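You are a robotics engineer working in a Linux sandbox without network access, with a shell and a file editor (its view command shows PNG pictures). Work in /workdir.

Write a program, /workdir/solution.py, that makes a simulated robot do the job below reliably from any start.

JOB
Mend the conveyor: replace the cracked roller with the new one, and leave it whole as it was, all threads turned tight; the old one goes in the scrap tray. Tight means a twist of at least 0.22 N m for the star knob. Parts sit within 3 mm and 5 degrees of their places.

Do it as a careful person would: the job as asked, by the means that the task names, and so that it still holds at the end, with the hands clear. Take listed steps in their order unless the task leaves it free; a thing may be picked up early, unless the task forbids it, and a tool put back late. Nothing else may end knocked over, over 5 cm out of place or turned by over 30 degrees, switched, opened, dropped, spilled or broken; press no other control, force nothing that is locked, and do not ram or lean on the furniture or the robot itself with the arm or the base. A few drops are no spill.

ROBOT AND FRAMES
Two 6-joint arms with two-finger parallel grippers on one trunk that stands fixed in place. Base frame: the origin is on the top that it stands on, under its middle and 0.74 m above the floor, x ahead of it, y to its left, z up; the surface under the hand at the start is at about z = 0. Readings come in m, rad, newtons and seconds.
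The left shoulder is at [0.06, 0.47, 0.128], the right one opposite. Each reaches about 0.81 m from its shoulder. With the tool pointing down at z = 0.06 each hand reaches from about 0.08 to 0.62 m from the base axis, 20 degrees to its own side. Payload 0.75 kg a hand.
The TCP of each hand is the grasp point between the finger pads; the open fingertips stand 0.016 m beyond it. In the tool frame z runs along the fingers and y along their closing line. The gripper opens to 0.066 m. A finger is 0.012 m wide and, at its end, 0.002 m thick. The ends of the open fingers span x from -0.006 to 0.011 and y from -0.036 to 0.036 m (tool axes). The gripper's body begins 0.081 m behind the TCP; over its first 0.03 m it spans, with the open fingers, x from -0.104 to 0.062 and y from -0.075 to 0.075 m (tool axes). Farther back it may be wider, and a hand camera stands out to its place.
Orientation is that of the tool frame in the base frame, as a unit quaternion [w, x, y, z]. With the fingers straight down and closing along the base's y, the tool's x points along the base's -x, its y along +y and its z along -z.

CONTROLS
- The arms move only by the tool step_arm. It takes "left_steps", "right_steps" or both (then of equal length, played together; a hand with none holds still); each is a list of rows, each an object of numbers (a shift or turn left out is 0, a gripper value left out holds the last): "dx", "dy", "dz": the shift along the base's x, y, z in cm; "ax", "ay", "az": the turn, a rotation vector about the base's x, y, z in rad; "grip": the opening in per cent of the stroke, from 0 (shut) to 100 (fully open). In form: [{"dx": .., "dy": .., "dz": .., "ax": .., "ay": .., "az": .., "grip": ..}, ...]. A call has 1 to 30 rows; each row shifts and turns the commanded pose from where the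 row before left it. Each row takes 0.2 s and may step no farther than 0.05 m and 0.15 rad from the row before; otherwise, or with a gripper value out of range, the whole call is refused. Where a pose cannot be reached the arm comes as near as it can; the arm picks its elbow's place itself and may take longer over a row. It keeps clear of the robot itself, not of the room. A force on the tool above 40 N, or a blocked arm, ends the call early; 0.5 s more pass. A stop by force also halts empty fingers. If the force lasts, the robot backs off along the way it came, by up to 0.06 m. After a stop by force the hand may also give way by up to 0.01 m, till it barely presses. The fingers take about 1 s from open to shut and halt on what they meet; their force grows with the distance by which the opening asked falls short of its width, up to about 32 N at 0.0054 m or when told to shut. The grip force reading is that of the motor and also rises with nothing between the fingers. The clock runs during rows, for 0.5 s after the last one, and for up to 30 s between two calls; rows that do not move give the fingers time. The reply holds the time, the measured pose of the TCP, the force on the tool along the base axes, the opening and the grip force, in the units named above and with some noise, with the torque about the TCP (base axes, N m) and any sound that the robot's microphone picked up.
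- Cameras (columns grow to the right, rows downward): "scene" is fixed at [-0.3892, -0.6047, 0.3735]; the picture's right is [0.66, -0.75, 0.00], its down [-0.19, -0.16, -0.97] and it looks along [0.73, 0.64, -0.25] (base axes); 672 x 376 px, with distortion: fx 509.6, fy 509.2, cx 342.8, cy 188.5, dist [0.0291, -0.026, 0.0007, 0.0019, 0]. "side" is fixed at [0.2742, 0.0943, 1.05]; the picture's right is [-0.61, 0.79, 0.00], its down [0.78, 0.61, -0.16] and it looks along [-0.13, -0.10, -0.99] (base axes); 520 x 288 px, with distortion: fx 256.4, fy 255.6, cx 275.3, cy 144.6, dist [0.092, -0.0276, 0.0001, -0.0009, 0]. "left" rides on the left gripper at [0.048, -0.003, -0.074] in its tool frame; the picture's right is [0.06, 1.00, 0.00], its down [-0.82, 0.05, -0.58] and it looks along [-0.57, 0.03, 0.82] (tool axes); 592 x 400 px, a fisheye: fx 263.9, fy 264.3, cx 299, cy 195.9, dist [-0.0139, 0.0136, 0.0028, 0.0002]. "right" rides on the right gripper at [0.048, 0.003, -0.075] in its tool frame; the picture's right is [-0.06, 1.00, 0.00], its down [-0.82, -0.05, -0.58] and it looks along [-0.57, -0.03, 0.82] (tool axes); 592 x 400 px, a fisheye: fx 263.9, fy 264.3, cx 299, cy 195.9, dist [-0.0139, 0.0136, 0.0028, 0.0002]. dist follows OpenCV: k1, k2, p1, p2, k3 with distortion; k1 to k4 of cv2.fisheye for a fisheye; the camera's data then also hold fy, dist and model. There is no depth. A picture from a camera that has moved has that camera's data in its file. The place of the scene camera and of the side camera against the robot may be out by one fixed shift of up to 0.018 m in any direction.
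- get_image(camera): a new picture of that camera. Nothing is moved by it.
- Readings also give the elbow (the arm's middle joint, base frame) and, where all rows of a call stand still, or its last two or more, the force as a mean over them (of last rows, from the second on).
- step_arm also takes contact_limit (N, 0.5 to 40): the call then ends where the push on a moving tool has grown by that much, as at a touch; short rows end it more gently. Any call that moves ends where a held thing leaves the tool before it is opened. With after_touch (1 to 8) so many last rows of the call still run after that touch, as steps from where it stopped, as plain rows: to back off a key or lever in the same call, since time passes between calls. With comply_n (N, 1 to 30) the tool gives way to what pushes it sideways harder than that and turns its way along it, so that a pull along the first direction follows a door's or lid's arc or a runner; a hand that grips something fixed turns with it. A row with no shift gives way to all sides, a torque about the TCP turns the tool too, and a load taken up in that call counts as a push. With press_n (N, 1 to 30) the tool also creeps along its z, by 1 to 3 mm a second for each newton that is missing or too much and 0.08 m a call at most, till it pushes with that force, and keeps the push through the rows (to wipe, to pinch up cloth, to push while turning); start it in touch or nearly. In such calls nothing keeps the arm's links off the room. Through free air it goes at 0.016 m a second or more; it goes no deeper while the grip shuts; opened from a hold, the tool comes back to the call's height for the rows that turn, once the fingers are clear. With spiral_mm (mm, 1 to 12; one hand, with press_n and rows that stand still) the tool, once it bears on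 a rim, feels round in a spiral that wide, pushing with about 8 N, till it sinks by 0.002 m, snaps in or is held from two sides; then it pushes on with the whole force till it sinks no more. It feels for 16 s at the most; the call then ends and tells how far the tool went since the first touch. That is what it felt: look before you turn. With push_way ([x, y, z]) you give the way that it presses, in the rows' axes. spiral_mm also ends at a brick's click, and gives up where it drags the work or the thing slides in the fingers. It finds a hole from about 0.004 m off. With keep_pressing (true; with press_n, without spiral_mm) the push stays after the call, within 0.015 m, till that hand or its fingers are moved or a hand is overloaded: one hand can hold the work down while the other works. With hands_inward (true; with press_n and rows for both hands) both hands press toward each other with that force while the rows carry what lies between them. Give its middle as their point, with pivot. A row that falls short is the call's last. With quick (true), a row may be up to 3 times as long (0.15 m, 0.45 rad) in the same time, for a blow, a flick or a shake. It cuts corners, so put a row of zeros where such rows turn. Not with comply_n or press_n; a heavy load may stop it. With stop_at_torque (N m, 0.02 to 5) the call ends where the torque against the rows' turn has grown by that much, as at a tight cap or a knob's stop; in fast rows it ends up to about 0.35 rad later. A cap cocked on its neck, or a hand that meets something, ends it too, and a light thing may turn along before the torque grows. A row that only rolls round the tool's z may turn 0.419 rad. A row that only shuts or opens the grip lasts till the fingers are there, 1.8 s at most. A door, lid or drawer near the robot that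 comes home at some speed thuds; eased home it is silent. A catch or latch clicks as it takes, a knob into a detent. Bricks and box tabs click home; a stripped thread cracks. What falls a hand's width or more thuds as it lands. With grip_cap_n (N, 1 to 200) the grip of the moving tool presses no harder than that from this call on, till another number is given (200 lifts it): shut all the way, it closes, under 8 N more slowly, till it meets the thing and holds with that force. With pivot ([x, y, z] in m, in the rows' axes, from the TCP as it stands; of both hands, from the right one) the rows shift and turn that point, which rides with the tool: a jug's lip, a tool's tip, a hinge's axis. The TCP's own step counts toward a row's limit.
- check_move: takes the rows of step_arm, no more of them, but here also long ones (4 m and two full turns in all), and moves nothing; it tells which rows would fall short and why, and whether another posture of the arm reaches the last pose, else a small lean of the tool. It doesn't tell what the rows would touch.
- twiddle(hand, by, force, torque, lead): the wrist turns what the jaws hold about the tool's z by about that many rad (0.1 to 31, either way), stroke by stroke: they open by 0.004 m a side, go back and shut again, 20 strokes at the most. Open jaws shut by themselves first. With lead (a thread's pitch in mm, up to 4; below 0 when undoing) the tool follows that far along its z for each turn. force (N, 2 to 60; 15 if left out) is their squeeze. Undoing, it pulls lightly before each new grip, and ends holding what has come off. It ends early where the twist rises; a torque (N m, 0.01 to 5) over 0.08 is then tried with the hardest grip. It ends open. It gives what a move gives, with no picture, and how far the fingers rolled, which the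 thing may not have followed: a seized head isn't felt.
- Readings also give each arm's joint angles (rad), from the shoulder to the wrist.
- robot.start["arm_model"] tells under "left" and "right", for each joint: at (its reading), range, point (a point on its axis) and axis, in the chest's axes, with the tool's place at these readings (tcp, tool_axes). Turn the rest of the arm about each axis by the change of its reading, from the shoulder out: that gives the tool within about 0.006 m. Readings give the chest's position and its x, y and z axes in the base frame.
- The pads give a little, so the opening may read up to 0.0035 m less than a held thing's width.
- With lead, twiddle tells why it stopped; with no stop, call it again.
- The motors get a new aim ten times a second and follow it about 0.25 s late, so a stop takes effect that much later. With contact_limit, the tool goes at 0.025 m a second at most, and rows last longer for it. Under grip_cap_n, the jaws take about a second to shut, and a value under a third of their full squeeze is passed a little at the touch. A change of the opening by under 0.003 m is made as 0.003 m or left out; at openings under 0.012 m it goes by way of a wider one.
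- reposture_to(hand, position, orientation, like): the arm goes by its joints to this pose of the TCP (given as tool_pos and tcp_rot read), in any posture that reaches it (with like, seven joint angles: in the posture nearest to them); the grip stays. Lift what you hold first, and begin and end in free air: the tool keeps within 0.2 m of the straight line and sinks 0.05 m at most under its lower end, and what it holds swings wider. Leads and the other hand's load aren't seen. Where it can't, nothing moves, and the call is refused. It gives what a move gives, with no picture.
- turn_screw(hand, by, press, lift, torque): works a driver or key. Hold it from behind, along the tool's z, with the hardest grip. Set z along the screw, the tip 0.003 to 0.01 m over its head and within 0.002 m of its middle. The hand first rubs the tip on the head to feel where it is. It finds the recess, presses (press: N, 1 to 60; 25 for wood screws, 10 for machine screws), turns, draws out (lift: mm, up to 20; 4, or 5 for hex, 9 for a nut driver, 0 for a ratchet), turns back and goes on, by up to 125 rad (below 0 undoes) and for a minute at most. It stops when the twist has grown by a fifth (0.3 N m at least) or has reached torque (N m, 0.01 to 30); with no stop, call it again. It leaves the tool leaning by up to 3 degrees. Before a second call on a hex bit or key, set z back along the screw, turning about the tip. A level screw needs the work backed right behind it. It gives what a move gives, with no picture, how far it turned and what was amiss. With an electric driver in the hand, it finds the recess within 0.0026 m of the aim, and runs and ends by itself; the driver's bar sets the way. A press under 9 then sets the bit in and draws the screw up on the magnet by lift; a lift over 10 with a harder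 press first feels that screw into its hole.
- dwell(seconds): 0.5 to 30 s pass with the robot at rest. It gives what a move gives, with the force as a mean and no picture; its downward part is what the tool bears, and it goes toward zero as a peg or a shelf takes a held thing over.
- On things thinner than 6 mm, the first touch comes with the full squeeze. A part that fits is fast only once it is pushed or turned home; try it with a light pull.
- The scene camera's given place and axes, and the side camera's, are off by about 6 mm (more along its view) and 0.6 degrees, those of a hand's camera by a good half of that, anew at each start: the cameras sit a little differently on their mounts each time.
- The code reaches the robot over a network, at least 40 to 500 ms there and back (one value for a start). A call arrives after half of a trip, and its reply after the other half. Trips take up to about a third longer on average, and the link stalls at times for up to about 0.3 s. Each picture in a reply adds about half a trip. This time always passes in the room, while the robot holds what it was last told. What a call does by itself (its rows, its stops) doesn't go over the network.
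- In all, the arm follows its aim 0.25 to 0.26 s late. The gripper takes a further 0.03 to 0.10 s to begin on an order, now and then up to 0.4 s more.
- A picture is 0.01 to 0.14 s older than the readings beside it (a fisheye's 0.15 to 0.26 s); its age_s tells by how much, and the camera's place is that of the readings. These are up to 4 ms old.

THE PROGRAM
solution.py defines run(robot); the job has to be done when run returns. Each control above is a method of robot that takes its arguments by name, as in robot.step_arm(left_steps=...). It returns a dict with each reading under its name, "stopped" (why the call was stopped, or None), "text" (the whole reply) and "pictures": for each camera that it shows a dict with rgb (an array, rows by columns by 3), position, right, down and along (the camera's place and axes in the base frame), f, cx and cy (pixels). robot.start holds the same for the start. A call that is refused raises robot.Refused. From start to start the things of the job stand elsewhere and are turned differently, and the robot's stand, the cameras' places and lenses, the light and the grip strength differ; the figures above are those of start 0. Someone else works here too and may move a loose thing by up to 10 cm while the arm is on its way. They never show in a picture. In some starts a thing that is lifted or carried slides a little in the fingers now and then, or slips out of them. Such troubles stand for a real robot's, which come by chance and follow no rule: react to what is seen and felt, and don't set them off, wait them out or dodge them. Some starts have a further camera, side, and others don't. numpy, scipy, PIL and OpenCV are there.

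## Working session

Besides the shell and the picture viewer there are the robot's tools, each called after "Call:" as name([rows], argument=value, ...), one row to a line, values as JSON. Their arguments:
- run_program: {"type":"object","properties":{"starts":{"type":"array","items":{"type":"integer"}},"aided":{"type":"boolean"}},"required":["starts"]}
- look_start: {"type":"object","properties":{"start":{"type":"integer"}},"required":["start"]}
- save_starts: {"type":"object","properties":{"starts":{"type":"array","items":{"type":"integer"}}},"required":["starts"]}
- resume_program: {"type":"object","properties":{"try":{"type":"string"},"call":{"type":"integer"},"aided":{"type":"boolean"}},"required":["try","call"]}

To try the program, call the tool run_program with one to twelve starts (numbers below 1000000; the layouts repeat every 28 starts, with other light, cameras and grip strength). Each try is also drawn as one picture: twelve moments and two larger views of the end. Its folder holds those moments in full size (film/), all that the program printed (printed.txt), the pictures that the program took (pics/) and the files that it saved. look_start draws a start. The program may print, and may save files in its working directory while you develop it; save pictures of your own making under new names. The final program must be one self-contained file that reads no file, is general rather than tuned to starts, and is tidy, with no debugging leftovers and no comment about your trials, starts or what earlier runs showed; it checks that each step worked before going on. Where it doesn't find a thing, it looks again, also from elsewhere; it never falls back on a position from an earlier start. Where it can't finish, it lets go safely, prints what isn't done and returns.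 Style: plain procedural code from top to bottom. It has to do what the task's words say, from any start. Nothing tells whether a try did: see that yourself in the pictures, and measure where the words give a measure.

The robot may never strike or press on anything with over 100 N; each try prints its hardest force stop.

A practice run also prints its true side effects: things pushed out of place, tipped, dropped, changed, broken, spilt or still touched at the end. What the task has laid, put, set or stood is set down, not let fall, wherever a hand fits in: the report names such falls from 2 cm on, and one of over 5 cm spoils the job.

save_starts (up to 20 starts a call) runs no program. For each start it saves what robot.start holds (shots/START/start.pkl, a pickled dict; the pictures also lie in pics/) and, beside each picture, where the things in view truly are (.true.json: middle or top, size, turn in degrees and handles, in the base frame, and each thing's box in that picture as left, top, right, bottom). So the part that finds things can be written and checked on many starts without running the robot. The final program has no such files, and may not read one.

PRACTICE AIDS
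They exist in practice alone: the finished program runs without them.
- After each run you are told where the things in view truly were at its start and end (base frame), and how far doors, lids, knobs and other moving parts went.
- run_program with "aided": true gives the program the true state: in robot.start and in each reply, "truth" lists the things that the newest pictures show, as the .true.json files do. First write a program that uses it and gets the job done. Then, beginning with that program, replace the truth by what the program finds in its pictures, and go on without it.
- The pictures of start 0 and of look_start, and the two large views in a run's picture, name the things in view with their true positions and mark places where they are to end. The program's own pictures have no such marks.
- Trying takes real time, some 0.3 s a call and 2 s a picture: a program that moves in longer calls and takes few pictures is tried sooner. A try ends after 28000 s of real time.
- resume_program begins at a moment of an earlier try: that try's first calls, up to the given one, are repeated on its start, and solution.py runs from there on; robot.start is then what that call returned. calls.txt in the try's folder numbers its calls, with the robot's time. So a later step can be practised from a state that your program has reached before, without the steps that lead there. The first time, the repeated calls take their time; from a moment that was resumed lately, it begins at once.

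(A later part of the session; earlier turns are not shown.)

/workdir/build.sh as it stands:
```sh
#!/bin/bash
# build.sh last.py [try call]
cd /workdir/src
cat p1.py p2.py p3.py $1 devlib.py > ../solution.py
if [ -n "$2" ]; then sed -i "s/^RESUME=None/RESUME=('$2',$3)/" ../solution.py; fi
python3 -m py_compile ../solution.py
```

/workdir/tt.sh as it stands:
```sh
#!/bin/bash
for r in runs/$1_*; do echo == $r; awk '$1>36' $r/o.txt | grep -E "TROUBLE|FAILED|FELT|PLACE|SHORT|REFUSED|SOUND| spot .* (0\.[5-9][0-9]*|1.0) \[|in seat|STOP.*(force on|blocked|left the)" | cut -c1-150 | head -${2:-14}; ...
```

```bash
cd /workdir && cat src/devlib.py; cat dev.py | head -120; cat src/p3.py
```

```text
# ---- development only
import pickle as _pk, glob as _glob, os as _os, time as _time
from PIL import Image as _Im
RESUME=None
_out=[]
def note(*a):
    if not _out: _out.append(open('o.txt','w'))
    print(len(getattr(job.robot,'calls',[])),round(job.reply['time'],1),*a,file=_out[0],flush=True)
def mm(v): return np.round(np.array(v)*1000,1).tolist()
def deg(v): return np.round(np.degrees(v),1).tolist()
_kept=[]
def keep(arm,pic):
    assert len(_kept)<110,'too many pictures'
    _kept.append(dict(call=len(job.robot.calls),file=job.robot.calls[-1][3][arm.name],hand=arm.name,frame=pic['frame'],mount=arm.mount,gap=arm.gap,read=arm.read,q=arm.q))
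    pic['kept']=_kept[-1]
class _Rec:
    def __init__(s,robot):
        s.robot=robot;s.Refused=robot.Refused;s.calls=[];s.old=[];s.start=robot.start;s.t0=_time.time();s.truth=[]
        if RESUME:
            d=_pk.load(open(f'/workdir/runs/{RESUME[0]}/rec.pkl','rb'));s.start=d['start'];s.old=d['calls'][:RESUME[1]]
    def __getattr__(s,name):
        def call(**kw):
            k=len(s.calls)
            if k<len(s.old):
                n,okw,r,files=s.old[k];assert n==name,(k,n,name)
                s.calls.append((n,okw,r,files))
                if isinstance(r,str): raise s.Refused(r)
                r=dict(r);r['pictures']={c:dict(p,rgb=np.array(_Im.open(files[c]).convert('RGB'))) for c,p in r.get('pictures',{}).items()}
                s.truth=r.get('truth',s.truth)
                return r
            try: r=getattr(s.robot,name)(**kw)
            except s.Refused as e:
                s.calls.append((name,kw,str(e),{}));raise
            files={c:_os.path.abspath(max(_glob.glob(f'pics/*_{c}.png'),key=lambda f:int(f[5:].split('_')[0]))) for c in r.get('pictures',{})}
            s.calls.append((name,kw,dict(r,pictures={c:{a:b for a,b in p.items() if a!='rgb'} for c,p in r.get('pictures',{}).items()}),files))
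            s.truth=r.get('truth',s.truth)
            if 'sound' in r.get('text','') or 'heard' in r.get('text',''): note('SOUND',[l for l in r['text'].split('\n') if 'sound' in l or 'heard' in l])
            return r
        return call
_run=run
def run(robot):
    r=_Rec(robot)
    try: _run(r)
    finally:
        _pk.dump(dict(start=r.start,calls=r.calls,kept=_kept),open('rec.pkl','wb'))
        print('real',round(_time.time()-r.t0),'cpu',round(_time.process_time()),'pics',sum(len(c[3]) for c in r.calls))
"""offline helpers"""
import json, numpy as np, cv2, pickle
from PIL import Image
def loadpic(f):
    f=f.replace('.png','').replace('.json','')
    d=json.load(open(f+'.json'))
    for k in ('position','right','down','along','dist'): d[k]=np.array(d[k],float)
    d['rgb']=np.array(Image.open(f+'.png').convert('RGB'))
    return d
def zoom(img,box,s):
    x0,y0,x1,y1=box
    return cv2.resize(img[y0:y1,x0:x1],None,fx=s,fy=s,interpolation=cv2.INTER_CUBIC)
def gam(img,g=0.6): return (255*(img/255.)**g).astype(np.uint8)
def save(f,img): Image.fromarray(img).save(f)
def grid(ims,cols):
    h=max(i.shape[0] for i in ims);w=max(i.shape[1] for i in ims)
    W=np.zeros((h*((len(ims)+cols-1)//cols),w*cols,3),np.uint8)
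    for k,i in enumerate(ims): W[h*(k//cols):h*(k//cols)+i.shape[0],w*(k%cols):w*(k%cols)+i.shape[1]]=i
    return W
def ticks(img,box,s,st=20):
    z=zoom(img,box,s).copy()
    for x in range((box[0]//st+1)*st,box[2],st):
        X=int((x-box[0]+.5)*s); cv2.line(z,(X,0),(X,8),(255,0,0),1); cv2.putText(z,str(x),(X-10,20),0,.4,(255,0,0),1)
    for y in range((box[1]//st+1)*st,box[3],st):
        Y=int((y-box[1]+.5)*s); cv2.line(z,(0,Y),(8,Y),(255,0,0),1); cv2.putText(z,str(y),(10,Y+4),0,.4,(255,0,0),1)
    return z

# ---------------------------------------------------------------- the arms

HANDS = {'left': 1, 'right': -1}
JOINTS = [0, 1, 3, 4, 5, 6]
# First guesses, refined by every move: how far each joint hangs below its aim, and how far friction holds it back.
SAG = np.array([0, -14., -7., 0, 0, 0]) / 1000
PLAY = np.array([2.5, 14., 7., 3., 4., 2.]) / 1000
OPEN, WRIST_BACK, STRETCH, ROLL_RANGE = .066, .2, .598, 3.

job = SimpleNamespace()


class Trouble(Exception):
    """A step could not be done."""


def forward(arm, q):
    """The tool's pose, as it is read, and the Jacobian at these joint angles."""
    model, T, axes, points = arm.model, frame(arm.chest), [], []
    for j, angle in zip(JOINTS, q):
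        axis, point = unit(np.array(model['axis'][j])), np.array(model['point'][j])
        axes.append(T[:3, :3] @ axis)
        points.append(put(T, point))
        T = T @ turned(axis * (angle - model['at'][j]), point)
    T = T @ arm.tool
    return T, np.hstack([np.cross(axes, T[:3, 3] - np.array(points)), axes]).T


def take_readings(reply):
    for arm in job.arms.values():
        q = np.array(reply[arm.name + '_joint angles'])[JOINTS]
        T, J = forward(arm, q)
        miss = np.array(reply[arm.name + '_tool_pos']) - T[:3, 3]
        arm.q = q + np.linalg.lstsq(np.vstack([5 * J[:3], np.eye(6)]), np.r_[5 * miss, np.zeros(6)], rcond=None)[0]
        arm.read = forward(arm, arm.q)[0]
        arm.gap = reply[arm.name + '_finger_gap']
        arm.force = np.array(reply[arm.name + '_contact_force'])
        arm.twist = -np.array(reply[arm.name + '_ft_torque']) @ arm.read[:3, 2]
    job.reply = reply  # DEV


def corrected(arm, read):
    """A reading of the tool's pose, less the error that the camera last showed."""
    return frame(read[:3, 3] + arm.shift, turn(arm.tilt) @ read[:3, :3])


def pose(arm):
    return corrected(arm, arm.read)


def as_read(arm, T):
    return frame(T[:3, 3] - arm.shift, turn(-arm.tilt) @ T[:3, :3])


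def roll(arm):
    """The wrist's roll, clockwise from above, from the middle of its range."""
    return arm.q[5] * arm.roll_sense


def stretch(arm, T):
    return length(put(as_read(arm, T), [0, 0, -WRIST_BACK]) - arm.shoulder)


def within_reach(arm, T):
    """The pose, leant towards the shoulder as far as is needed to reach it."""
    for _ in range(90):
        if stretch(arm, T) < STRETCH:
            break
        T = turned(.008 * unit(np.cross(T[:3, 2], T[:3, 3] - arm.shoulder)), T[:3, 3]) @ T
    return T


def joints_for(arm, T):
    want, q = as_read(arm, within_reach(arm, T)), arm.q
    d = apart(arm.read, want)
    n = 1 + int(max(length(d[:3]) / .03, length(d[3:]) / .2))
    for share in np.minimum(np.arange(1, n + 4) / n, 1):
        F, J = forward(arm, q)
        q = q + np.linalg.solve(J.T @ J + 1e-6 * np.eye(6), J.T @ apart(F, between(arm.read, want, share)))
    q[5] = np.clip((q[5] + np.pi) % (2 * np.pi) - np.pi, -ROLL_RANGE, ROLL_RANGE)
    return q


def sync(arm):
    """Makes the commanded pose a known one where the arm rests; at the start and at a stop the robot sets its own."""
    arm.aim = np.clip(arm.q + arm.sag, *arm.limits)
    T = forward(arm, arm.aim)[0]
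    try:
        take_readings(job.robot.reposture_to(
            hand=arm.name, position=T[:3, 3].tolist(), like=np.insert(arm.q, 2, 0).tolist(),
            orientation=np.roll(Rotation.from_matrix(T[:3, :3]).as_quat(), 1).tolist()))
    except job.robot.Refused:
        note('SYNC REFUSED')  # DEV
        pass


def play(arm, rows, **options):
    """Plays the rows; gives the reason if they were stopped."""
    for first in range(0, len(rows), 30):
        reply = job.robot.step_arm(**{arm.name + '_steps': rows[first:first + 30]}, **options)
        take_readings(reply)
        if reply['stopped'] or 'press_n' in options:
            note('STOP', (reply['stopped'] or '')[:110], arm.force, round(arm.twist, 2))  # DEV
            sync(arm)
            return reply['stopped']
    return None


def row(d):
    return dict(zip(('dx', 'dy', 'dz', 'ax', 'ay', 'az'), map(float, np.r_[100 * d[:3], d[3:]])))


def grip_row(gap):
    return {'grip': float(np.clip(gap / OPEN * 100, 0, 100))}


def roll_rows(arm, to, step=.41):
    """Rows that roll the wrist to this angle."""
    angle = np.clip(to, -ROLL_RANGE, ROLL_RANGE) - arm.aim[5] * arm.roll_sense
    n = 1 + int(abs(angle) / step)
    arm.aim = arm.aim + np.eye(6)[5] * angle * arm.roll_sense
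    return [row(np.r_[0, 0, 0, forward(arm, arm.aim)[0][:3, 2] * angle / n])] * n


def rows_to(arm, aim, step=.035):
    """Rows that take the commanded pose along a straight line to that of these joint angles."""
    aim = np.clip(aim, *arm.limits)
    A, B = forward(arm, arm.aim)[0], forward(arm, aim)[0]
    swing = max(abs(aim - arm.aim).max(), length(apart(A, B)[3:]))
    n = 1 + int(max(length(B[:3, 3] - A[:3, 3]) / step, swing / min(.13, 6 * step)))
    while True:
        way = [frame(A[:3, 3] + s * (B[:3, 3] - A[:3, 3]), forward(arm, arm.aim + s * (aim - arm.aim))[0][:3, :3])
               for s in np.linspace(0, 1, n + 1)]
        steps = [apart(a, b) for a, b in zip(way, way[1:])]
        if max(length(d[3:]) for d in steps) < .145:
            break
        n += 1
    arm.aim = aim
    return [row(d) for d in steps]


def relax_rows(arm, lift=0.):
    """Rows that put the aim where the arm is, so that it neither presses nor creeps."""
    return rows_to(arm, arm.q + arm.sag + np.linalg.lstsq(forward(arm, arm.q)[1], np.eye(6)[2] * lift, rcond=.01)[0])


def move(arm, T, step=.035, free=.05, **options):
    """Goes to a pose, leading each joint by its friction.

    A miss smaller than free is taken to be due to the arm and not to a touch, and refines the sag and the friction.
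    """
    q, before = joints_for(arm, T), arm.q
    way = q - before
    if abs(way).max() > .2:
        way = q - joints_for(arm, between(pose(arm), T, .8))
        way[5] = q[5] - before[5]
    sense = np.sign(way) * (abs(way) > .0007 * np.array([1, 1, 1, 2, 2, 2]))
    stopped = play(arm, rows_to(arm, q + arm.sag + sense * arm.play, step) + [row(np.zeros(6))], **options)
    if not stopped and length(pose(arm)[:3, 3] - T[:3, 3]) < free:
        miss, far = np.clip(q - arm.q, -.03, .03), abs(q - before) > .03
        arm.sag = np.clip(arm.sag + np.where(far, .5, .4) * miss * abs(sense), SAG - .03, SAG + .03)
        arm.play = np.clip(arm.play + np.where(far, 0, .25) * miss * sense, .4 * PLAY, 1.7 * PLAY)
    return stopped


def settle(arm, T, within, tries=5, free=.05):
    """Moves until the tool is that near the pose."""
    T = within_reach(arm, T)
    for _ in range(tries):
        d = apart(pose(arm), T)
        if length(d[:3]) < within and length(d[3:]) < 8 * within:
            break
        if move(arm, T, .015, free):
            raise Trouble(f'the {arm.name} hand has met something')
    note('  settle', mm(apart(pose(arm), T)[:3]), deg(apart(pose(arm), T)[3:]), _)  # DEV


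def jaws(arm, gap):
    if abs(gap - arm.gap) > .001:
        play(arm, [grip_row(gap)])


def picture(arm):
    pic = prepare(job.robot.get_image(camera=arm.name)['pictures'][arm.name], arm.mount, arm.gap)
    pic['frame'], pic['read'] = pose(arm) @ arm.mount, arm.read
    keep(arm, pic)  # DEV
    return pic


def set_up(robot):
    job.robot, job.arms, start = robot, {}, robot.start
    for name, side in HANDS.items():
        model, chest = start['arm_model'][name], np.array(start['chest position'])
        sense = np.sign(np.dot(model['axis'][6], model['tool_axes'][2]))
        z, wrist = sense * unit(np.array(model['axis'][6])), np.array(model['point'][6])
        y = unit(np.cross(z, model['tool_axes'][0]))
        job.arms[name] = SimpleNamespace(
            name=name, side=side, model=model, chest=chest, shoulder=chest + model['point'][1], roll_sense=sense,
            tool=frame(wrist + z * (z @ (model['tcp'] - wrist)), np.column_stack([np.cross(y, z), y, z])),
            limits=(np.array(model['range'])[JOINTS] + [.01, -.01]).T, shift=np.zeros(3), tilt=np.zeros(3),
            sag=SAG, play=PLAY)
    take_readings(start)
    for arm in job.arms.values():
        pic = start['pictures'][arm.name]
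        arm.mount = find_mount(pic, inv(arm.read) @ camera_frame(pic), arm.gap)
        note('mount', arm.name, mm(arm.mount[:3, 3]))  # DEV
```

```bash
cd /workdir && ./build.sh p4.py
```

```text
(no output)
```

Call:
run_program(starts=[180,181,182,183,184,185,186,187,188,189,190,191])

```text
start 180: the program ran to its end; ended at 804 s after 472 calls; force stops 0; side effects: none; picture: runs/039_start180/film.png
truly, at the start (base frame, m): yellow roller middle [0.33, -0.03, 0.046], turned -90.0 degrees; yellow roller middle [0.33, -0.09, 0.046], turned -90.0 degrees; new roller middle [0.483, -0.194, 0.016], turned -3.0 degrees; yellow roller middle [0.33, -0.21, 0.046], turned -90.0 degrees; side guide middle [0.4, -0.12, 0.063], turned -90.0 degrees; side guide middle [0.26, -0.12, 0.063], turned 90.0 degrees; star knob middle [0.402, -0.121, 0.075], turned -90.0 degrees; star knob middle [0.258, -0.121, 0.075], turned -90.0 degrees; cracked roller middle [0.33, -0.15, 0.046], turned -90.0 degrees; scrap top [0.303, 0.165, 0.004], turned -80.0 degrees; scrap tray middle [0.303, 0.165, 0.018], turned -80.0 degrees; leaflet middle [0.632, -0.199, 0.133], turned -91.0 degrees
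truly, at the end (base frame, m): yellow roller middle [0.33, -0.03, 0.046], turned -90.0 degrees; yellow roller middle [0.331, -0.09, 0.045], turned -90.0 degrees; new roller middle [0.33, -0.15, 0.045], turned -90.0 degrees; yellow roller middle [0.33, -0.21, 0.046], turned -90.0 degrees; side guide middle [0.4, -0.12, 0.063], turned -90.0 degrees; side guide middle [0.26, -0.12, 0.063], turned 90.0 degrees; star knob middle [0.403, -0.12, 0.075], turned -16.0 degrees; star knob middle [0.258, -0.121, 0.075], turned -83.0 degrees; cracked roller middle [0.304, 0.165, 0.02], turned -170.0 degrees; scrap top [0.303, 0.165, 0.004], turned -80.0 degrees; scrap tray middle [0.303, 0.165, 0.018], turned -80.0 degrees; leaflet middle [0.632, -0.199, 0.133], turned -91.0 degrees
The conveyor is mended.
real 1165 cpu 52 pics 45

start 181: the program ran to its end; ended at 842 s after 477 calls; force stops 0; side effects: none; picture: runs/039_start181/film.png
truly, at the start (base frame, m): yellow roller middle [0.28, 0.07, 0.046], turned -90.0 degrees; yellow roller middle [0.28, 0.01, 0.046], turned -90.0 degrees; new roller middle [0.299, -0.187, 0.016], turned 75.0 degrees; yellow roller middle [0.28, -0.11, 0.046], turned -90.0 degrees; side guide middle [0.35, -0.02, 0.063], turned -90.0 degrees; side guide middle [0.21, -0.02, 0.063], turned 90.0 degrees; star knob middle [0.352, -0.021, 0.075], turned -90.0 degrees; star knob middle [0.208, -0.021, 0.075], turned -90.0 degrees; cracked roller middle [0.28, -0.05, 0.046], turned -90.0 degrees; scrap top [0.364, 0.227, 0.004], turned -95.0 degrees; scrap tray middle [0.364, 0.227, 0.018], turned -95.0 degrees; leaflet middle [0.564, 0.004, 0.133], turned -95.0 degrees
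truly, at the end (base frame, m): yellow roller middle [0.28, 0.07, 0.046], turned -90.0 degrees; yellow roller middle [0.28, 0.01, 0.046], turned -90.0 degrees; new roller middle [0.281, -0.05, 0.045], turned 90.0 degrees; yellow roller middle [0.28, -0.11, 0.046], turned -90.0 degrees; side guide middle [0.35, -0.019, 0.063], turned -90.0 degrees; side guide middle [0.21, -0.019, 0.063], turned 90.0 degrees; star knob middle [0.352, -0.021, 0.075], turned -82.0 degrees; star knob middle [0.209, -0.02, 0.075], turned -15.0 degrees; cracked roller middle [0.372, 0.23, 0.02], turned 175.0 degrees; scrap top [0.364, 0.227, 0.004], turned -95.0 degrees; scrap tray middle [0.364, 0.227, 0.018], turned -95.0 degrees
The conveyor is mended.
real 1200 cpu 45 pics 44

start 182: the program ran to its end; ended at 800 s after 470 calls; force stops 0; side effects: none; picture: runs/039_start182/film.png
truly, at the start (base frame, m): yellow roller middle [0.23, 0.12, 0.046], turned -90.0 degrees; yellow roller middle [0.23, 0.06, 0.046], turned -90.0 degrees; new roller middle [0.282, -0.156, 0.016], turned 78.0 degrees; yellow roller middle [0.23, -0.06, 0.046], turned -90.0 degrees; side guide middle [0.3, 0.03, 0.063], turned -90.0 degrees; side guide middle [0.16, 0.03, 0.063], turned 90.0 degrees; star knob middle [0.302, 0.029, 0.075], turned -90.0 degrees; star knob middle [0.158, 0.029, 0.075], turned -90.0 degrees; cracked roller middle [0.23, 0.0, 0.046], turned -90.0 degrees; scrap top [0.399, 0.3, 0.004], turned -60.0 degrees; leaflet middle [0.504, -0.056, 0.133], turned -93.0 degrees; scrap tray middle [0.399, 0.3, 0.018], turned -60.0 degrees
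truly, at the end (base frame, m): yellow roller middle [0.23, 0.12, 0.046], turned -90.0 degrees; yellow roller middle [0.23, 0.06, 0.046], turned -90.0 degrees; new roller middle [0.23, 0.0, 0.045], turned 90.0 degrees; yellow roller middle [0.23, -0.06, 0.046], turned -90.0 degrees; side guide middle [0.3, 0.03, 0.063], turned -90.0 degrees; side guide middle [0.16, 0.03, 0.063], turned 90.0 degrees; star knob middle [0.301, 0.031, 0.075], turned 132.0 degrees; star knob middle [0.157, 0.03, 0.075], turned 169.0 degrees; cracked roller middle [0.404, 0.298, 0.02], turned 29.0 degrees; scrap top [0.399, 0.3, 0.004], turned -60.0 degrees; scrap tray middle [0.399, 0.3, 0.018], turned -60.0 degrees; leaflet middle [0.504, -0.056, 0.133], turned -93.0 degrees
The conveyor is mended.
real 1172 cpu 63 pics 47

start 183: the program ran to its end; ended at 884 s after 522 calls; force stops 0; side effects: none; picture: runs/039_start183/film.png
truly, at the start (base frame, m): yellow roller middle [0.28, 0.07, 0.046], turned -90.0 degrees; yellow roller middle [0.28, 0.01, 0.046], turned -90.0 degrees; new roller middle [0.251, -0.319, 0.016], turned 75.0 degrees; yellow roller middle [0.28, -0.11, 0.046], turned -90.0 degrees; side guide middle [0.35, -0.02, 0.063], turned -90.0 degrees; side guide middle [0.21, -0.02, 0.063], turned 90.0 degrees; star knob middle [0.352, -0.021, 0.075], turned -90.0 degrees; star knob middle [0.208, -0.021, 0.075], turned -90.0 degrees; cracked roller middle [0.28, -0.05, 0.046], turned -90.0 degrees; scrap top [0.31, 0.311, 0.004], turned -56.0 degrees; leaflet middle [0.547, -0.048, 0.133], turned -91.0 degrees; scrap tray middle [0.31, 0.311, 0.018], turned -56.0 degrees
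truly, at the end (base frame, m): yellow roller middle [0.28, 0.07, 0.046], turned -90.0 degrees; yellow roller middle [0.28, 0.01, 0.046], turned -90.0 degrees; new roller middle [0.28, -0.05, 0.045], turned 90.0 degrees; yellow roller middle [0.28, -0.11, 0.046], turned -90.0 degrees; side guide middle [0.35, -0.02, 0.063], turned -90.0 degrees; side guide middle [0.21, -0.02, 0.063], turned 90.0 degrees; star knob middle [0.352, -0.021, 0.075], turned -84.0 degrees; star knob middle [0.209, -0.02, 0.075], turned -14.0 degrees; cracked roller middle [0.308, 0.31, 0.02], turned -146.0 degrees; scrap top [0.311, 0.311, 0.004], turned -56.0 degrees; scrap tray middle [0.311, 0.311, 0.018], turned -56.0 degrees; leaflet middle [0.547, -0.048, 0.133], turned -91.0 degrees
The conveyor is mended.
real 1312 cpu 74 pics 48

start 184: the program ran to its end; ended at 764 s after 471 calls; force stops 0; side effects: none; picture: runs/039_start184/film.png
truly, at the start (base frame, m): yellow roller middle [0.18, 0.02, 0.046], turned -90.0 degrees; yellow roller middle [0.18, -0.04, 0.046], turned -90.0 degrees; new roller middle [0.209, -0.415, 0.016], turned -120.0 degrees; yellow roller middle [0.18, -0.16, 0.046], turned -90.0 degrees; side guide middle [0.25, -0.07, 0.063], turned -90.0 degrees; side guide middle [0.11, -0.07, 0.063], turned 90.0 degrees; star knob middle [0.252, -0.071, 0.075], turned -90.0 degrees; star knob middle [0.108, -0.071, 0.075], turned -90.0 degrees; cracked roller middle [0.18, -0.1, 0.046], turned -90.0 degrees; scrap top [0.168, 0.19, 0.004], turned -91.0 degrees; leaflet middle [0.452, -0.081, 0.133], turned -88.0 degrees; scrap tray middle [0.168, 0.19, 0.018], turned -91.0 degrees
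truly, at the end (base frame, m): yellow roller middle [0.18, 0.02, 0.046], turned -90.0 degrees; yellow roller middle [0.18, -0.04, 0.046], turned -90.0 degrees; new roller middle [0.181, -0.1, 0.046], turned -90.0 degrees; yellow roller middle [0.18, -0.16, 0.046], turned -90.0 degrees; side guide middle [0.25, -0.07, 0.063], turned -90.0 degrees; side guide middle [0.11, -0.07, 0.063], turned 90.0 degrees; star knob middle [0.253, -0.07, 0.075], turned -10.0 degrees; star knob middle [0.109, -0.07, 0.075], turned -11.0 degrees; cracked roller middle [0.17, 0.188, 0.02], turned 180.0 degrees; scrap top [0.168, 0.19, 0.004], turned -91.0 degrees; scrap tray middle [0.168, 0.19, 0.018], turned -91.0 degrees; leaflet middle [0.452, -0.081, 0.133], turned -88.0 degrees
The conveyor is mended.
real 1169 cpu 48 pics 44

start 185: the program ran to its end; ended at 787 s after 463 calls; force stops 0; side effects: none; picture: runs/039_start185/film.png
truly, at the start (base frame, m): yellow roller middle [0.28, 0.12, 0.046], turned -90.0 degrees; yellow roller middle [0.28, 0.06, 0.046], turned -90.0 degrees; new roller middle [0.374, -0.306, 0.016], turned 46.0 degrees; yellow roller middle [0.28, -0.06, 0.046], turned -90.0 degrees; side guide middle [0.35, 0.03, 0.063], turned -90.0 degrees; side guide middle [0.21, 0.03, 0.063], turned 90.0 degrees; star knob middle [0.352, 0.029, 0.075], turned -90.0 degrees; star knob middle [0.208, 0.029, 0.075], turned -90.0 degrees; cracked roller middle [0.28, 0.0, 0.046], turned -90.0 degrees; scrap top [0.329, 0.35, 0.004], turned -80.0 degrees; leaflet middle [0.545, 0.044, 0.133], turned -91.0 degrees; scrap tray middle [0.329, 0.35, 0.018], turned -80.0 degrees
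truly, at the end (base frame, m): yellow roller middle [0.28, 0.12, 0.046], turned -90.0 degrees; yellow roller middle [0.28, 0.06, 0.046], turned -90.0 degrees; new roller middle [0.28, 0.0, 0.046], turned 90.0 degrees; yellow roller middle [0.28, -0.06, 0.046], turned -90.0 degrees; side guide middle [0.35, 0.03, 0.063], turned -90.0 degrees; side guide middle [0.21, 0.03, 0.063], turned 90.0 degrees; star knob middle [0.351, 0.031, 0.075], turned 131.0 degrees; star knob middle [0.209, 0.03, 0.075], turned -10.0 degrees; cracked roller middle [0.327, 0.347, 0.02], turned -171.0 degrees; scrap top [0.329, 0.35, 0.004], turned -80.0 degrees; scrap tray middle [0.329, 0.35, 0.018], turned -80.0 degrees; leaflet middle [0.545, 0.044, 0.133], turned -91.0 degrees
The conveyor is mended.
real 1164 cpu 47 pics 44

start 186: the program ran to its end; ended at 818 s after 487 calls; force stops 0; side effects: none; picture: runs/039_start186/film.png
truly, at the start (base frame, m): yellow roller middle [0.28, 0.07, 0.046], turned -90.0 degrees; yellow roller middle [0.28, 0.01, 0.046], turned -90.0 degrees; new roller middle [0.106, -0.281, 0.016], turned 122.0 degrees; yellow roller middle [0.28, -0.11, 0.046], turned -90.0 degrees; side guide middle [0.35, -0.02, 0.063], turned -90.0 degrees; side guide middle [0.21, -0.02, 0.063], turned 90.0 degrees; star knob middle [0.352, -0.021, 0.075], turned -90.0 degrees; star knob middle [0.208, -0.021, 0.075], turned -90.0 degrees; cracked roller middle [0.28, -0.05, 0.046], turned -90.0 degrees; scrap top [0.4, 0.228, 0.004], turned -61.0 degrees; scrap tray middle [0.4, 0.228, 0.018], turned -61.0 degrees; leaflet middle [0.564, -0.163, 0.133], turned -83.0 degrees
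truly, at the end (base frame, m): yellow roller middle [0.28, 0.07, 0.046], turned -90.0 degrees; yellow roller middle [0.28, 0.01, 0.046], turned -90.0 degrees; new roller middle [0.28, -0.05, 0.045], turned 90.0 degrees; yellow roller middle [0.28, -0.11, 0.046], turned -90.0 degrees; side guide middle [0.35, -0.02, 0.063], turned -90.0 degrees; side guide middle [0.21, -0.02, 0.063], turned 90.0 degrees; star knob middle [0.352, -0.021, 0.075], turned -83.0 degrees; star knob middle [0.209, -0.019, 0.075], turned 59.0 degrees; cracked roller middle [0.407, 0.226, 0.02], turned -151.0 degrees; scrap top [0.4, 0.228, 0.004], turned -61.0 degrees; scrap tray middle [0.4, 0.228, 0.018], turned -61.0 degrees; leaflet middle [0.564, -0.163, 0.133], turned -83.0 degrees
The conveyor is mended.
real 1167 cpu 43 pics 44

start 187: the program ran to its end; ended at 999 s after 556 calls; force stops 0; side effects: none; picture: runs/039_start187/film.png
truly, at the start (base frame, m): yellow roller middle [0.28, 0.12, 0.046], turned -90.0 degrees; yellow roller middle [0.28, 0.06, 0.046], turned -90.0 degrees; new roller middle [0.142, 0.013, 0.016], turned 6.0 degrees; yellow roller middle [0.28, -0.06, 0.046], turned -90.0 degrees; side guide middle [0.35, 0.03, 0.063], turned -90.0 degrees; side guide middle [0.21, 0.03, 0.063], turned 90.0 degrees; star knob middle [0.352, 0.029, 0.075], turned -90.0 degrees; star knob middle [0.208, 0.029, 0.075], turned -90.0 degrees; cracked roller middle [0.28, 0.0, 0.046], turned -90.0 degrees; scrap top [0.345, 0.356, 0.004], turned -62.0 degrees; scrap tray middle [0.345, 0.356, 0.018], turned -62.0 degrees; leaflet middle [0.571, 0.052, 0.133], turned -84.0 degrees
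truly, at the end (base frame, m): yellow roller middle [0.28, 0.12, 0.045], turned -90.0 degrees; yellow roller middle [0.28, 0.06, 0.045], turned -90.0 degrees; new roller middle [0.28, 0.0, 0.045], turned 90.0 degrees; yellow roller middle [0.28, -0.06, 0.046], turned -90.0 degrees; side guide middle [0.35, 0.03, 0.063], turned -90.0 degrees; side guide middle [0.21, 0.03, 0.063], turned 90.0 degrees; star knob middle [0.351, 0.029, 0.075], turned -155.0 degrees; star knob middle [0.209, 0.03, 0.075], turned -13.0 degrees; cracked roller middle [0.343, 0.362, 0.02], turned -152.0 degrees; scrap top [0.345, 0.356, 0.004], turned -62.0 degrees; scrap tray middle [0.345, 0.356, 0.018], turned -62.0 degrees; leaflet middle [0.571, 0.052, 0.133], turned -84.0 degrees
The conveyor is mended.
real 1409 cpu 150 pics 53

start 188: the program ran to its end; ended at 893 s after 490 calls; force stops 0; side effects: none; picture: runs/039_start188/film.png
truly, at the start (base frame, m): yellow roller middle [0.18, 0.12, 0.046], turned -90.0 degrees; yellow roller middle [0.18, 0.06, 0.046], turned -90.0 degrees; new roller middle [0.186, -0.28, 0.016], turned -65.0 degrees; yellow roller middle [0.18, -0.06, 0.046], turned -90.0 degrees; side guide middle [0.25, 0.03, 0.063], turned -90.0 degrees; side guide middle [0.11, 0.03, 0.063], turned 90.0 degrees; star knob middle [0.252, 0.029, 0.075], turned -90.0 degrees; star knob middle [0.108, 0.029, 0.075], turned -90.0 degrees; cracked roller middle [0.18, 0.0, 0.046], turned -90.0 degrees; scrap top [0.343, 0.298, 0.004], turned -62.0 degrees; leaflet middle [0.444, -0.074, 0.133], turned -75.0 degrees; scrap tray middle [0.343, 0.298, 0.018], turned -62.0 degrees
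truly, at the end (base frame, m): yellow roller middle [0.18, 0.12, 0.046], turned -90.0 degrees; yellow roller middle [0.18, 0.06, 0.046], turned -90.0 degrees; new roller middle [0.179, 0.0, 0.046], turned -90.0 degrees; yellow roller middle [0.18, -0.06, 0.046], turned -90.0 degrees; side guide middle [0.25, 0.03, 0.063], turned -90.0 degrees; side guide middle [0.11, 0.03, 0.063], turned 90.0 degrees; star knob middle [0.251, 0.031, 0.075], turned 133.0 degrees; star knob middle [0.109, 0.03, 0.075], turned 23.0 degrees; cracked roller middle [0.344, 0.296, 0.02], turned -152.0 degrees; scrap top [0.343, 0.298, 0.004], turned -62.0 degrees; scrap tray middle [0.343, 0.298, 0.018], turned -62.0 degrees; leaflet middle [0.444, -0.074, 0.133], turned -75.0 degrees
The conveyor is mended.
real 1277 cpu 76 pics 47

start 189: the program ran to its end; ended at 790 s after 487 calls; force stops 0; side effects: none; picture: runs/039_start189/film.png
truly, at the start (base frame, m): yellow roller middle [0.18, -0.03, 0.046], turned -90.0 degrees; yellow roller middle [0.18, -0.09, 0.046], turned -90.0 degrees; new roller middle [0.132, -0.273, 0.016], turned -107.0 degrees; yellow roller middle [0.18, -0.21, 0.046], turned -90.0 degrees; side guide middle [0.25, -0.12, 0.063], turned -90.0 degrees; side guide middle [0.11, -0.12, 0.063], turned 90.0 degrees; star knob middle [0.252, -0.121, 0.075], turned -90.0 degrees; star knob middle [0.108, -0.121, 0.075], turned -90.0 degrees; cracked roller middle [0.18, -0.15, 0.046], turned -90.0 degrees; scrap top [0.269, 0.1, 0.004], turned -93.0 degrees; leaflet middle [0.471, -0.157, 0.133], turned -94.0 degrees
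truly, at the end (base frame, m): yellow roller middle [0.18, -0.03, 0.046], turned -90.0 degrees; yellow roller middle [0.18, -0.09, 0.046], turned -90.0 degrees; new roller middle [0.18, -0.15, 0.045], turned -90.0 degrees; yellow roller middle [0.18, -0.21, 0.046], turned -90.0 degrees; side guide middle [0.25, -0.119, 0.063], turned -90.0 degrees; side guide middle [0.11, -0.119, 0.063], turned 90.0 degrees; star knob middle [0.253, -0.12, 0.075], turned -15.0 degrees; star knob middle [0.109, -0.12, 0.075], turned -12.0 degrees; cracked roller middle [0.271, 0.099, 0.02], turned 178.0 degrees; scrap top [0.269, 0.1, 0.004], turned -93.0 degrees; leaflet middle [0.471, -0.157, 0.133], turned -94.0 degrees; scrap tray middle [0.269, 0.1, 0.018], turned -93.0 degrees
The conveyor is mended.
real 1216 cpu 51 pics 47

start 190: the program ran to its end; ended at 777 s after 469 calls; force stops 0; side effects: none; picture: runs/039_start190/film.png
truly, at the start (base frame, m): yellow roller middle [0.23, 0.12, 0.046], turned -90.0 degrees; yellow roller middle [0.23, 0.06, 0.046], turned -90.0 degrees; new roller middle [0.255, -0.327, 0.016], turned 111.0 degrees; yellow roller middle [0.23, -0.06, 0.046], turned -90.0 degrees; side guide middle [0.3, 0.03, 0.063], turned -90.0 degrees; side guide middle [0.16, 0.03, 0.063], turned 90.0 degrees; star knob middle [0.302, 0.029, 0.075], turned -90.0 degrees; star knob middle [0.158, 0.029, 0.075], turned -90.0 degrees; cracked roller middle [0.23, 0.0, 0.046], turned -90.0 degrees; scrap top [0.259, 0.354, 0.004], turned -65.0 degrees; leaflet middle [0.476, -0.06, 0.133], turned -93.0 degrees; scrap tray middle [0.259, 0.354, 0.018], turned -65.0 degrees
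truly, at the end (base frame, m): yellow roller middle [0.23, 0.12, 0.046], turned -90.0 degrees; yellow roller middle [0.23, 0.06, 0.046], turned -90.0 degrees; new roller middle [0.23, 0.0, 0.046], turned 90.0 degrees; yellow roller middle [0.23, -0.06, 0.046], turned -90.0 degrees; side guide middle [0.3, 0.03, 0.063], turned -90.0 degrees; side guide middle [0.16, 0.03, 0.063], turned 90.0 degrees; star knob middle [0.301, 0.031, 0.075], turned 135.0 degrees; star knob middle [0.157, 0.03, 0.075], turned 168.0 degrees; cracked roller middle [0.257, 0.352, 0.02], turned -155.0 degrees; scrap top [0.259, 0.353, 0.004], turned -65.0 degrees; scrap tray middle [0.259, 0.353, 0.018], turned -65.0 degrees; leaflet middle [0.476, -0.06, 0.133], turned -93.0 degrees
The conveyor is mended.
real 1119 cpu 44 pics 44

start 191: the program ran to its end; ended at 943 s after 494 calls; force stops 0; side effects: none; picture: runs/039_start191/film.png
truly, at the start (base frame, m): yellow roller middle [0.18, 0.07, 0.046], turned -90.0 degrees; yellow roller middle [0.18, 0.01, 0.046], turned -90.0 degrees; new roller middle [0.004, -0.199, 0.016], turned 69.0 degrees; yellow roller middle [0.18, -0.11, 0.046], turned -90.0 degrees; side guide middle [0.25, -0.02, 0.063], turned -90.0 degrees; side guide middle [0.11, -0.02, 0.063], turned 90.0 degrees; star knob middle [0.252, -0.021, 0.075], turned -90.0 degrees; star knob middle [0.108, -0.021, 0.075], turned -90.0 degrees; cracked roller middle [0.18, -0.05, 0.046], turned -90.0 degrees; scrap top [0.137, 0.241, 0.004], turned -59.0 degrees; leaflet middle [0.45, -0.063, 0.133], turned -90.0 degrees; scrap tray middle [0.137, 0.241, 0.018], turned -59.0 degrees
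truly, at the end (base frame, m): yellow roller middle [0.18, 0.07, 0.046], turned -90.0 degrees; yellow roller middle [0.18, 0.01, 0.046], turned -90.0 degrees; new roller middle [0.18, -0.05, 0.046], turned 90.0 degrees; yellow roller middle [0.18, -0.11, 0.046], turned -90.0 degrees; side guide middle [0.25, -0.02, 0.063], turned -90.0 degrees; side guide middle [0.11, -0.02, 0.063], turned 90.0 degrees; star knob middle [0.253, -0.02, 0.075], turned -12.0 degrees; star knob middle [0.109, -0.02, 0.075], turned -18.0 degrees; cracked roller middle [0.14, 0.238, 0.02], turned -148.0 degrees; scrap top [0.137, 0.24, 0.004], turned -59.0 degrees; scrap tray middle [0.137, 0.24, 0.018], turned -59.0 degrees; leaflet middle [0.45, -0.063, 0.133], turned -90.0 degrees
The conveyor is mended.
real 1309 cpu 52 pics 44
```

```bash
cd /workdir; cp -r src old/src_039; ./tt.sh 039 10; cat src/x6.py src/x7.py; ls runs/039_start180; head -c 1500 runs/039_start180/calls.txt
```

```text
== runs/039_start180
192 358.3 TROUBLE the fingers do not get round the cracked roller
== runs/039_start181
== runs/039_start182
321 512.7 spot far knob upturned knob 0 0.75 0.51 merit 0.81 [280.5, 254.9, 11.7] 37.1
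325 522.4 spot far knob upturned knob 0 0.47 0.52 merit 0.73 [255.2, 285.0, 4.3] 35.3
== runs/039_start183
303 501.8 STOP stopped in row 5 (right hand): the held thing left the tool; the commanded pose is now the measured one [-0.4  2.5  0.5] 0.03
304 502.7 TROUBLE the near guide has left the fingers
310 511.7 in seat? near guide 0 [0.0, 0.0, 4.0] [0.0, 0.0, 0.0]
310 511.7 spot near guide fallen guide 0 0.65 0.64 merit 0.79 [178.3, -39.9, 30.3] -89.7
310 511.7 spot near guide fallen guide 0 0.63 0.62 merit 0.76 [178.8, -119.9, 30.6] -89.6
310 511.7 spot near guide fallen guide 0 0.47 0.59 merit 0.65 [178.4, -61.5, 30.9] -89.7
== runs/039_start184
312 486.3 home FELT near guide -0.2 [-0.7, -0.2, -0.4]
422 665.4 home FELT near knob -0.3 [-0.6, -1.4, -0.3]
== runs/039_start185
== runs/039_start186
== runs/039_start187
180 327.7 STOP stopped in row 4 (left hand): the held thing left the tool; the commanded pose is now the measured one [-1.3  1.5 -1.2] 0.01
181 328.5 TROUBLE the far guide has left the fingers
187 337.6 spot far guide guide 0 0.16 0.46 merit 0.53 [545.6, -4.0, 2.2] 62.5
187 337.6 spot far guide leaning guide 0.04 0.5 0.7 merit 0.85 [312.9, 101.1, 60.2] 89.6
187 337.6 spot far guide leaning guide 0.04 0.43 0.58 merit 0.66 [308.3, 134.2, 72.7] 89.1
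187 337.6 spot far guide leaning guide 0.04 0.42 0.67 merit 0.83 [313.3, 33.0, 59.0] 94.3
209 398.4 TROUBLE the far guide had to be righted first
214 404.9 spot far guide fallen guide 0 0.62 0.76 merit 0.94 [182.0, 248.2, -21.6] 59.2
214 404.9 spot far guide leaning guide 0 0.54 0.71 merit 0.96 [156.8, 208.3, 20.4] 60.5
333 575.0 STOP stopped in row 7 (left hand): the held thing left the tool; the commanded pose is now the measured one [0.2 0.4 0. ] -0.01
== runs/039_start188
270 476.9 spot far guide guide 0 0.29 0.78 merit 0.89 [-105.1, 260.0, -5.8] 89.4
270 476.9 spot far guide guide 0 0.28 0.79 merit 0.9 [-106.1, 160.0, -5.6] 89.4
270 476.9 spot far guide guide 0 0.27 0.86 merit 0.96 [-105.3, 238.2, -5.8] 89.4
270 476.9 spot far guide guide 0 0.25 0.89 merit 0.98 [-104.9, 280.0, -5.8] 89.4
270 476.9 spot far guide fallen guide 0 0.22 0.82 merit 0.69 [-95.1, 260.3, 43.6] 89.8
270 476.9 spot far guide fallen guide 0 0.21 0.91 merit 0.77 [-95.1, 238.5, 44.3] 89.5
270 476.9 spot far guide fallen guide 0 0.21 0.64 merit 0.74 [-76.9, 159.7, 2.2] -90.7
270 476.9 spot far guide fallen guide 0 0.19 1.0 merit 0.85 [-95.2, 278.5, 43.0] 89.9
270 476.9 spot far guide leaning guide 0 0.23 0.73 merit 0.83 [-103.6, 200.0, 9.1] 89.9
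270 476.9 spot far guide leaning guide 0 0.22 0.61 merit 0.7 [-104.1, 159.9, 8.9] 89.4
== runs/039_start189
137 260.7 STOP stopped in row 5 (right hand): the held thing left the tool; the commanded pose is now the measured one [-1.3 -0.4 -2.2] 0.01
138 261.5 TROUBLE the near guide has left the fingers
144 270.1 in seat? near guide 0.98 [-0.2, 0.4, -0.1] [-0.5, -0.1, -0.1]
186 324.5 PLACE TAKEN
== runs/039_start190
423 678.2 home FELT near knob 0.0 [-0.8, 0.4, 0.0]
== runs/039_start191
352 652.0 locate FAILED 114 0.32
# fault injection: drop the near guide against the conveyor's wall
_lay_aside=lay_aside;_dropped=[]
def lay_aside(arm,thing):
    if thing.name=='near guide' and not _dropped:
        _dropped.append(1)
        rs=np.random.RandomState(int(abs(job.conveyor[:2,3].sum())*1e6)%100000)
        target=job.conveyor@level([-.0905,rs.uniform(-.04,.04),.043],-np.pi/2)
        settle(arm,raised(target,.03)@inv(thing.in_hand),.002)
        measure_held(arm,located_picture(arm),thing)
        settle(arm,target@inv(thing.in_hand),.001,free=.006);note('INJECT drop')
        jaws(arm,.012);move(arm,raised(pose(arm),.03));check_hold(arm)
    return _lay_aside(arm,thing)
_plan_job=plan_job
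def plan_job():
    s=_plan_job()
    return [s[0],s[2],(put_in,s[2][1])]
# fault injection: drop the far guide off the conveyor's end, several times
def inject(thing,k):
    arm=job.fitter
    rs=np.random.RandomState(int(abs(job.conveyor[:2,3].sum())*1e6)%100000+k)
    for _ in range(200):
        target=job.conveyor@level([rs.uniform(-.08,.08),arm.side*(.125+rs.uniform(.005,.09)),rs.uniform(.075,.095)],np.pi/2+rs.uniform(-.35,.35))
        if room_for([raised(target,-target[2,3]+.002)],surface_points(thing),solids_of('loose',thing)+ROBOT)[0]>.015: break
    travel(arm,target@inv(thing.in_hand));note('INJECT drop',mm(put(inv(job.conveyor),target[:3,3])),deg(heading(target)))
    play(arm,[grip_row(.012)])
    thing.state,thing.pose='lost',pose(arm)@thing.in_hand
def again(k):
    def step(t):
        if k not in _done:
            grasp(job.fitter,t);_done.append(k);inject(t,k)
        take_off(t)
    return step
_done=[]
_plan_job=plan_job
def plan_job():
    s=_plan_job();g=s[3][1]
    return [s[1]]+[(again(k),g) for k in range(2)]+[(put_in,g)]
calls.txt
film
film.png
o.txt
pics
printed.txt
rec.pkl
solution.py
1 0.9 s reposture_to
2 3.0 s step_arm
3 3.9 s reposture_to
4 5.9 s step_arm
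5 6.0 s get_image
6 7.8 s step_arm
7 7.9 s get_image
8 9.9 s step_arm
9 10.1 s get_image
10 17.0 s reposture_to
11 19.5 s step_arm
12 20.6 s step_arm
13 21.4 s reposture_to
14 23.7 s step_arm
15 23.8 s get_image
16 25.6 s step_arm
17 25.8 s get_image
18 27.5 s step_arm
19 27.6 s get_image
20 48.2 s reposture_to
21 51.7 s step_arm
22 51.9 s get_image
23 55.4 s step_arm
24 56.6 s step_arm
25 57.7 s step_arm
26 60.0 s step_arm
27 61.3 s step_arm
28 62.5 s step_arm
29 66.0 s step_arm
30 70.2 s step_arm
31 71.3 s step_arm
32 72.5 s step_arm
33 76.0 s step_arm
34 80.3 s step_arm
35 81.3 s step_arm
36 82.4 s step_arm
37 83.6 s step_arm
38 84.7 s step_arm
39 88.1 s step_arm
40 92.5 s step_arm
41 93.5 s step_arm
42 94.9 s step_arm
43 98.4 s step_arm
44 102.7 s step_arm
45 103.8 s step_arm
46 105.0 s step_arm
47 108.5 s step_arm
48 112.7 s step_arm
49 113.8 s step_arm
50 117.2 s step_arm
51 118.4 s step_arm
52 122.8 s step_arm
53 123.8 s step_arm
54 124.9 s step_arm
55 128.3 s step_arm
56 129.3 s step_arm
57 130.4 s step_arm
58 131.7 s step_arm
59 132.6 s reposture_to
60 133.9 s step_arm
61 137.0 s step_arm
62 138.5 s step_arm
63 138.6 s get_image
64 141.2 s step_arm
65 142.3 s step_arm
66 143.6 s step_arm
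67 144.6 s step_arm
68 145.7 s step_arm
69 146.7 s step_arm
70 148.1 s step_arm
71 150.0 s step_arm
72 151.2 s step_arm
73 152.1 s reposture_to
74 153.2 s step_arm
75 155.9 s step_arm
76 156.0 s get_image
77 
```

```bash
cd /workdir && awk '$1>=326 && $1<=345' runs/039_start187/o.txt | cut -c1-190; echo; awk '$1>=180 && $1<=200' runs/039_start180/o.txt | cut -c1-190; echo;  awk '$1>=266 && $1<=290' runs/039_start188/o.txt | grep -v spot | cut -c1-190
```

```text
326 563.8 look near guide 0.96 [0.4, -1.2, 0.1] [1.4, -1.5, 0.5] False
326 563.8   hole [0.8, 0.25]
326 563.8 choose 0 of 2 cost 0.0 room 42.0 stretch 322.1 lean [0.0, 0.0]
327 565.4   settle [0.5, -0.5, 0.3] [0.2, 0.0, -0.0] 1
328 567.4   settle [0.4, -0.4, 0.4] [-0.2, 0.1, -0.3] 0
328 567.4   settle [0.4, -0.4, 0.4] [-0.2, 0.1, -0.3] 0
329 568.6 grasped near guide 3.2 32.4
330 570.4 choose 0 of 1 cost 0.069 room -0.5 stretch 502.2 lean [-0.0, 0.2]
331 571.3 travel left cost 0.0 [[89.8, 159.6, 90.0], [224.1, 20.1, 119.6]]
333 575.0 STOP stopped in row 7 (left hand): the held thing left the tool; the commanded pose is now the measured one [0.2 0.4 0. ] -0.01
334 575.9 TROUBLE the near guide has left the fingers
334 575.9 ===== put_in near guide
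337 580.4 choose 4 of 9 cost 0.006 room 87.6 stretch 489.8 lean [0.0, 0.0]
338 581.3 travel left cost 0.0 [[190.8, 52.6, 161.7], [191.9, 64.2, 170.0]]
340 584.8 locate left 389 0.97 [0.3, -8.9, -2.4] [-0.4, -4.7, -2.2] at [-88.7, 29.1, 166.9] roll -1.2
340 584.8 spot near guide guide 0 0.71 1.0 merit 1.34 [163.8, 94.3, -0.3] -96.4
340 584.8 spot near guide fallen guide 0 0.72 0.8 merit 1.08 [166.5, 99.3, 15.0] -96.4
340 584.8 spot near guide fallen guide 0 0.57 0.68 merit 0.89 [166.5, 99.3, 15.0] -96.4
340 584.8 spot near guide fallen guide 0 0.57 0.68 merit 0.89 [166.5, 99.4, 15.0] -96.4
340 584.8 spot near guide leaning guide 0 0.6 0.9 merit 1.19 [163.8, 94.3, -0.1] -96.4
340 584.8 choose 0 of 2 cost 0.039 room 2.2 stretch 410.8 lean [0.0, 0.0]
341 599.0 travel left cost 0.0 [[192.0, 61.1, 168.9], [162.3, 82.3, 114.0]]
343 602.7 locate left 199 0.96 [-1.8, -9.6, -2.1] [-0.5, -4.1, -3.1] at [-121.1, 48.3, 116.1] roll 0.4
343 602.7 look near guide 1.0 [-1.1, 0.6, 0.1] [0.3, -0.7, 0.0] True
343 602.7   hole [0.78, -0.25]
343 602.7 choose 0 of 2 cost 0.023 room 3.4 stretch 409.5 lean [0.0, 0.0]
345 605.5 travel left cost 0.0 [[159.0, 79.2, 116.1], [161.1, 83.1, 90.0]]

180 338.5 travel left cost 0.2 [[341.2, 380.2, 265.7], [283.3, -136.0, 105.0]]
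183 345.4 locate left 203 0.99 [0.2, -2.1, -0.5] [0.7, 2.3, 0.3] at [-41.9, -10.8, 82.2] roll 1.5
183 345.4 choose 374 of 378 cost 0.233 room -0.1 stretch 562.7 lean [23.1, -24.7]
186 350.8   settle [-0.3, -0.2, 2.0] [-0.1, 0.1, -0.1] 2
190 356.2   settle [5.7, 2.8, -4.3] [0.8, 0.2, 0.4] 2
192 358.3   settle [5.6, 2.9, -4.1] [0.7, 0.2, 0.5] 1
192 358.3 TROUBLE the fingers do not get round the cracked roller
192 358.3 ===== scrap cracked roller
195 362.4 choose 345 of 378 cost 0.265 room -1.1 stretch 571.8 lean [11.7, -26.4]
196 365.4 travel left cost 0.2 [[270.8, -135.9, 105.0], [293.8, -134.4, 105.0]]
200 373.4 locate left 148 0.79 [0.9, -3.8, -0.2] [0.1, 2.0, 0.2] at [-30.7, -7.5, 93.5] roll -1.3
200 373.4 choose 345 of 378 cost 0.253 room -1.1 stretch 572.1 lean [11.7, -26.4]

267 474.7 travel left cost 0.0 [[-46.7, 186.9, 109.9], [-48.5, 188.1, 90.0]]
270 476.9 look far guide 0 [0.0, 0.0, 0.0] [0.0, 0.0, 0.0] False
271 505.2 choose 1 of 2 cost 0.003 room 48.0 stretch 284.4 lean [0.0, 0.0]
272 506.2 travel left cost 0.0 [[-46.3, 188.2, 90.0], [-105.0, 268.0, 114.0]]
275 508.9 look far guide 0.88 [-4.2, 0.5, 0.1] [1.2, 1.0, 0.0] False
275 508.9   hole [0.6, -39.75]
275 508.9 choose 1 of 2 cost 0.0 room 48.0 stretch 315.7 lean [0.0, 0.0]
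276 510.3 travel left cost 0.0 [[-104.1, 270.1, 114.8], [-109.4, 228.6, 114.0]]
278 511.6 look far guide 0.89 [1.1, -1.7, 0.1] [1.8, 0.8, -0.1] False
278 511.6   hole [0.86, 0.25]
278 511.6 choose 1 of 2 cost 0.0 room 48.0 stretch 316.3 lean [0.0, 0.0]
280 514.6 travel left cost 0.0 [[-109.6, 225.7, 113.2], [-108.2, 227.0, 90.0]]
283 516.8 look far guide 0.82 [1.6, 1.5, -0.0] [1.6, 0.1, -0.0] False
283 516.8   hole [0.54, -0.25]
283 516.8 choose 1 of 2 cost 0.0 room 48.0 stretch 314.7 lean [0.0, 0.0]
284 522.1   settle [-0.4, 0.4, -0.3] [-0.0, -0.1, -0.1] 1
285 524.1   settle [0.1, 0.2, 0.4] [-0.1, -0.1, -0.2] 0
285 524.1   settle [0.1, 0.2, 0.4] [-0.1, -0.1, -0.2] 0
286 525.4 grasped far guide 3.2 32.9
287 527.4 choose 0 of 1 cost 0.051 room -0.0 stretch 505.7 lean [-0.0, 0.1]
288 528.3 travel left cost 0.6 [[-106.9, 227.1, 150.0], [235.6, 16.8, 150.0]]
```

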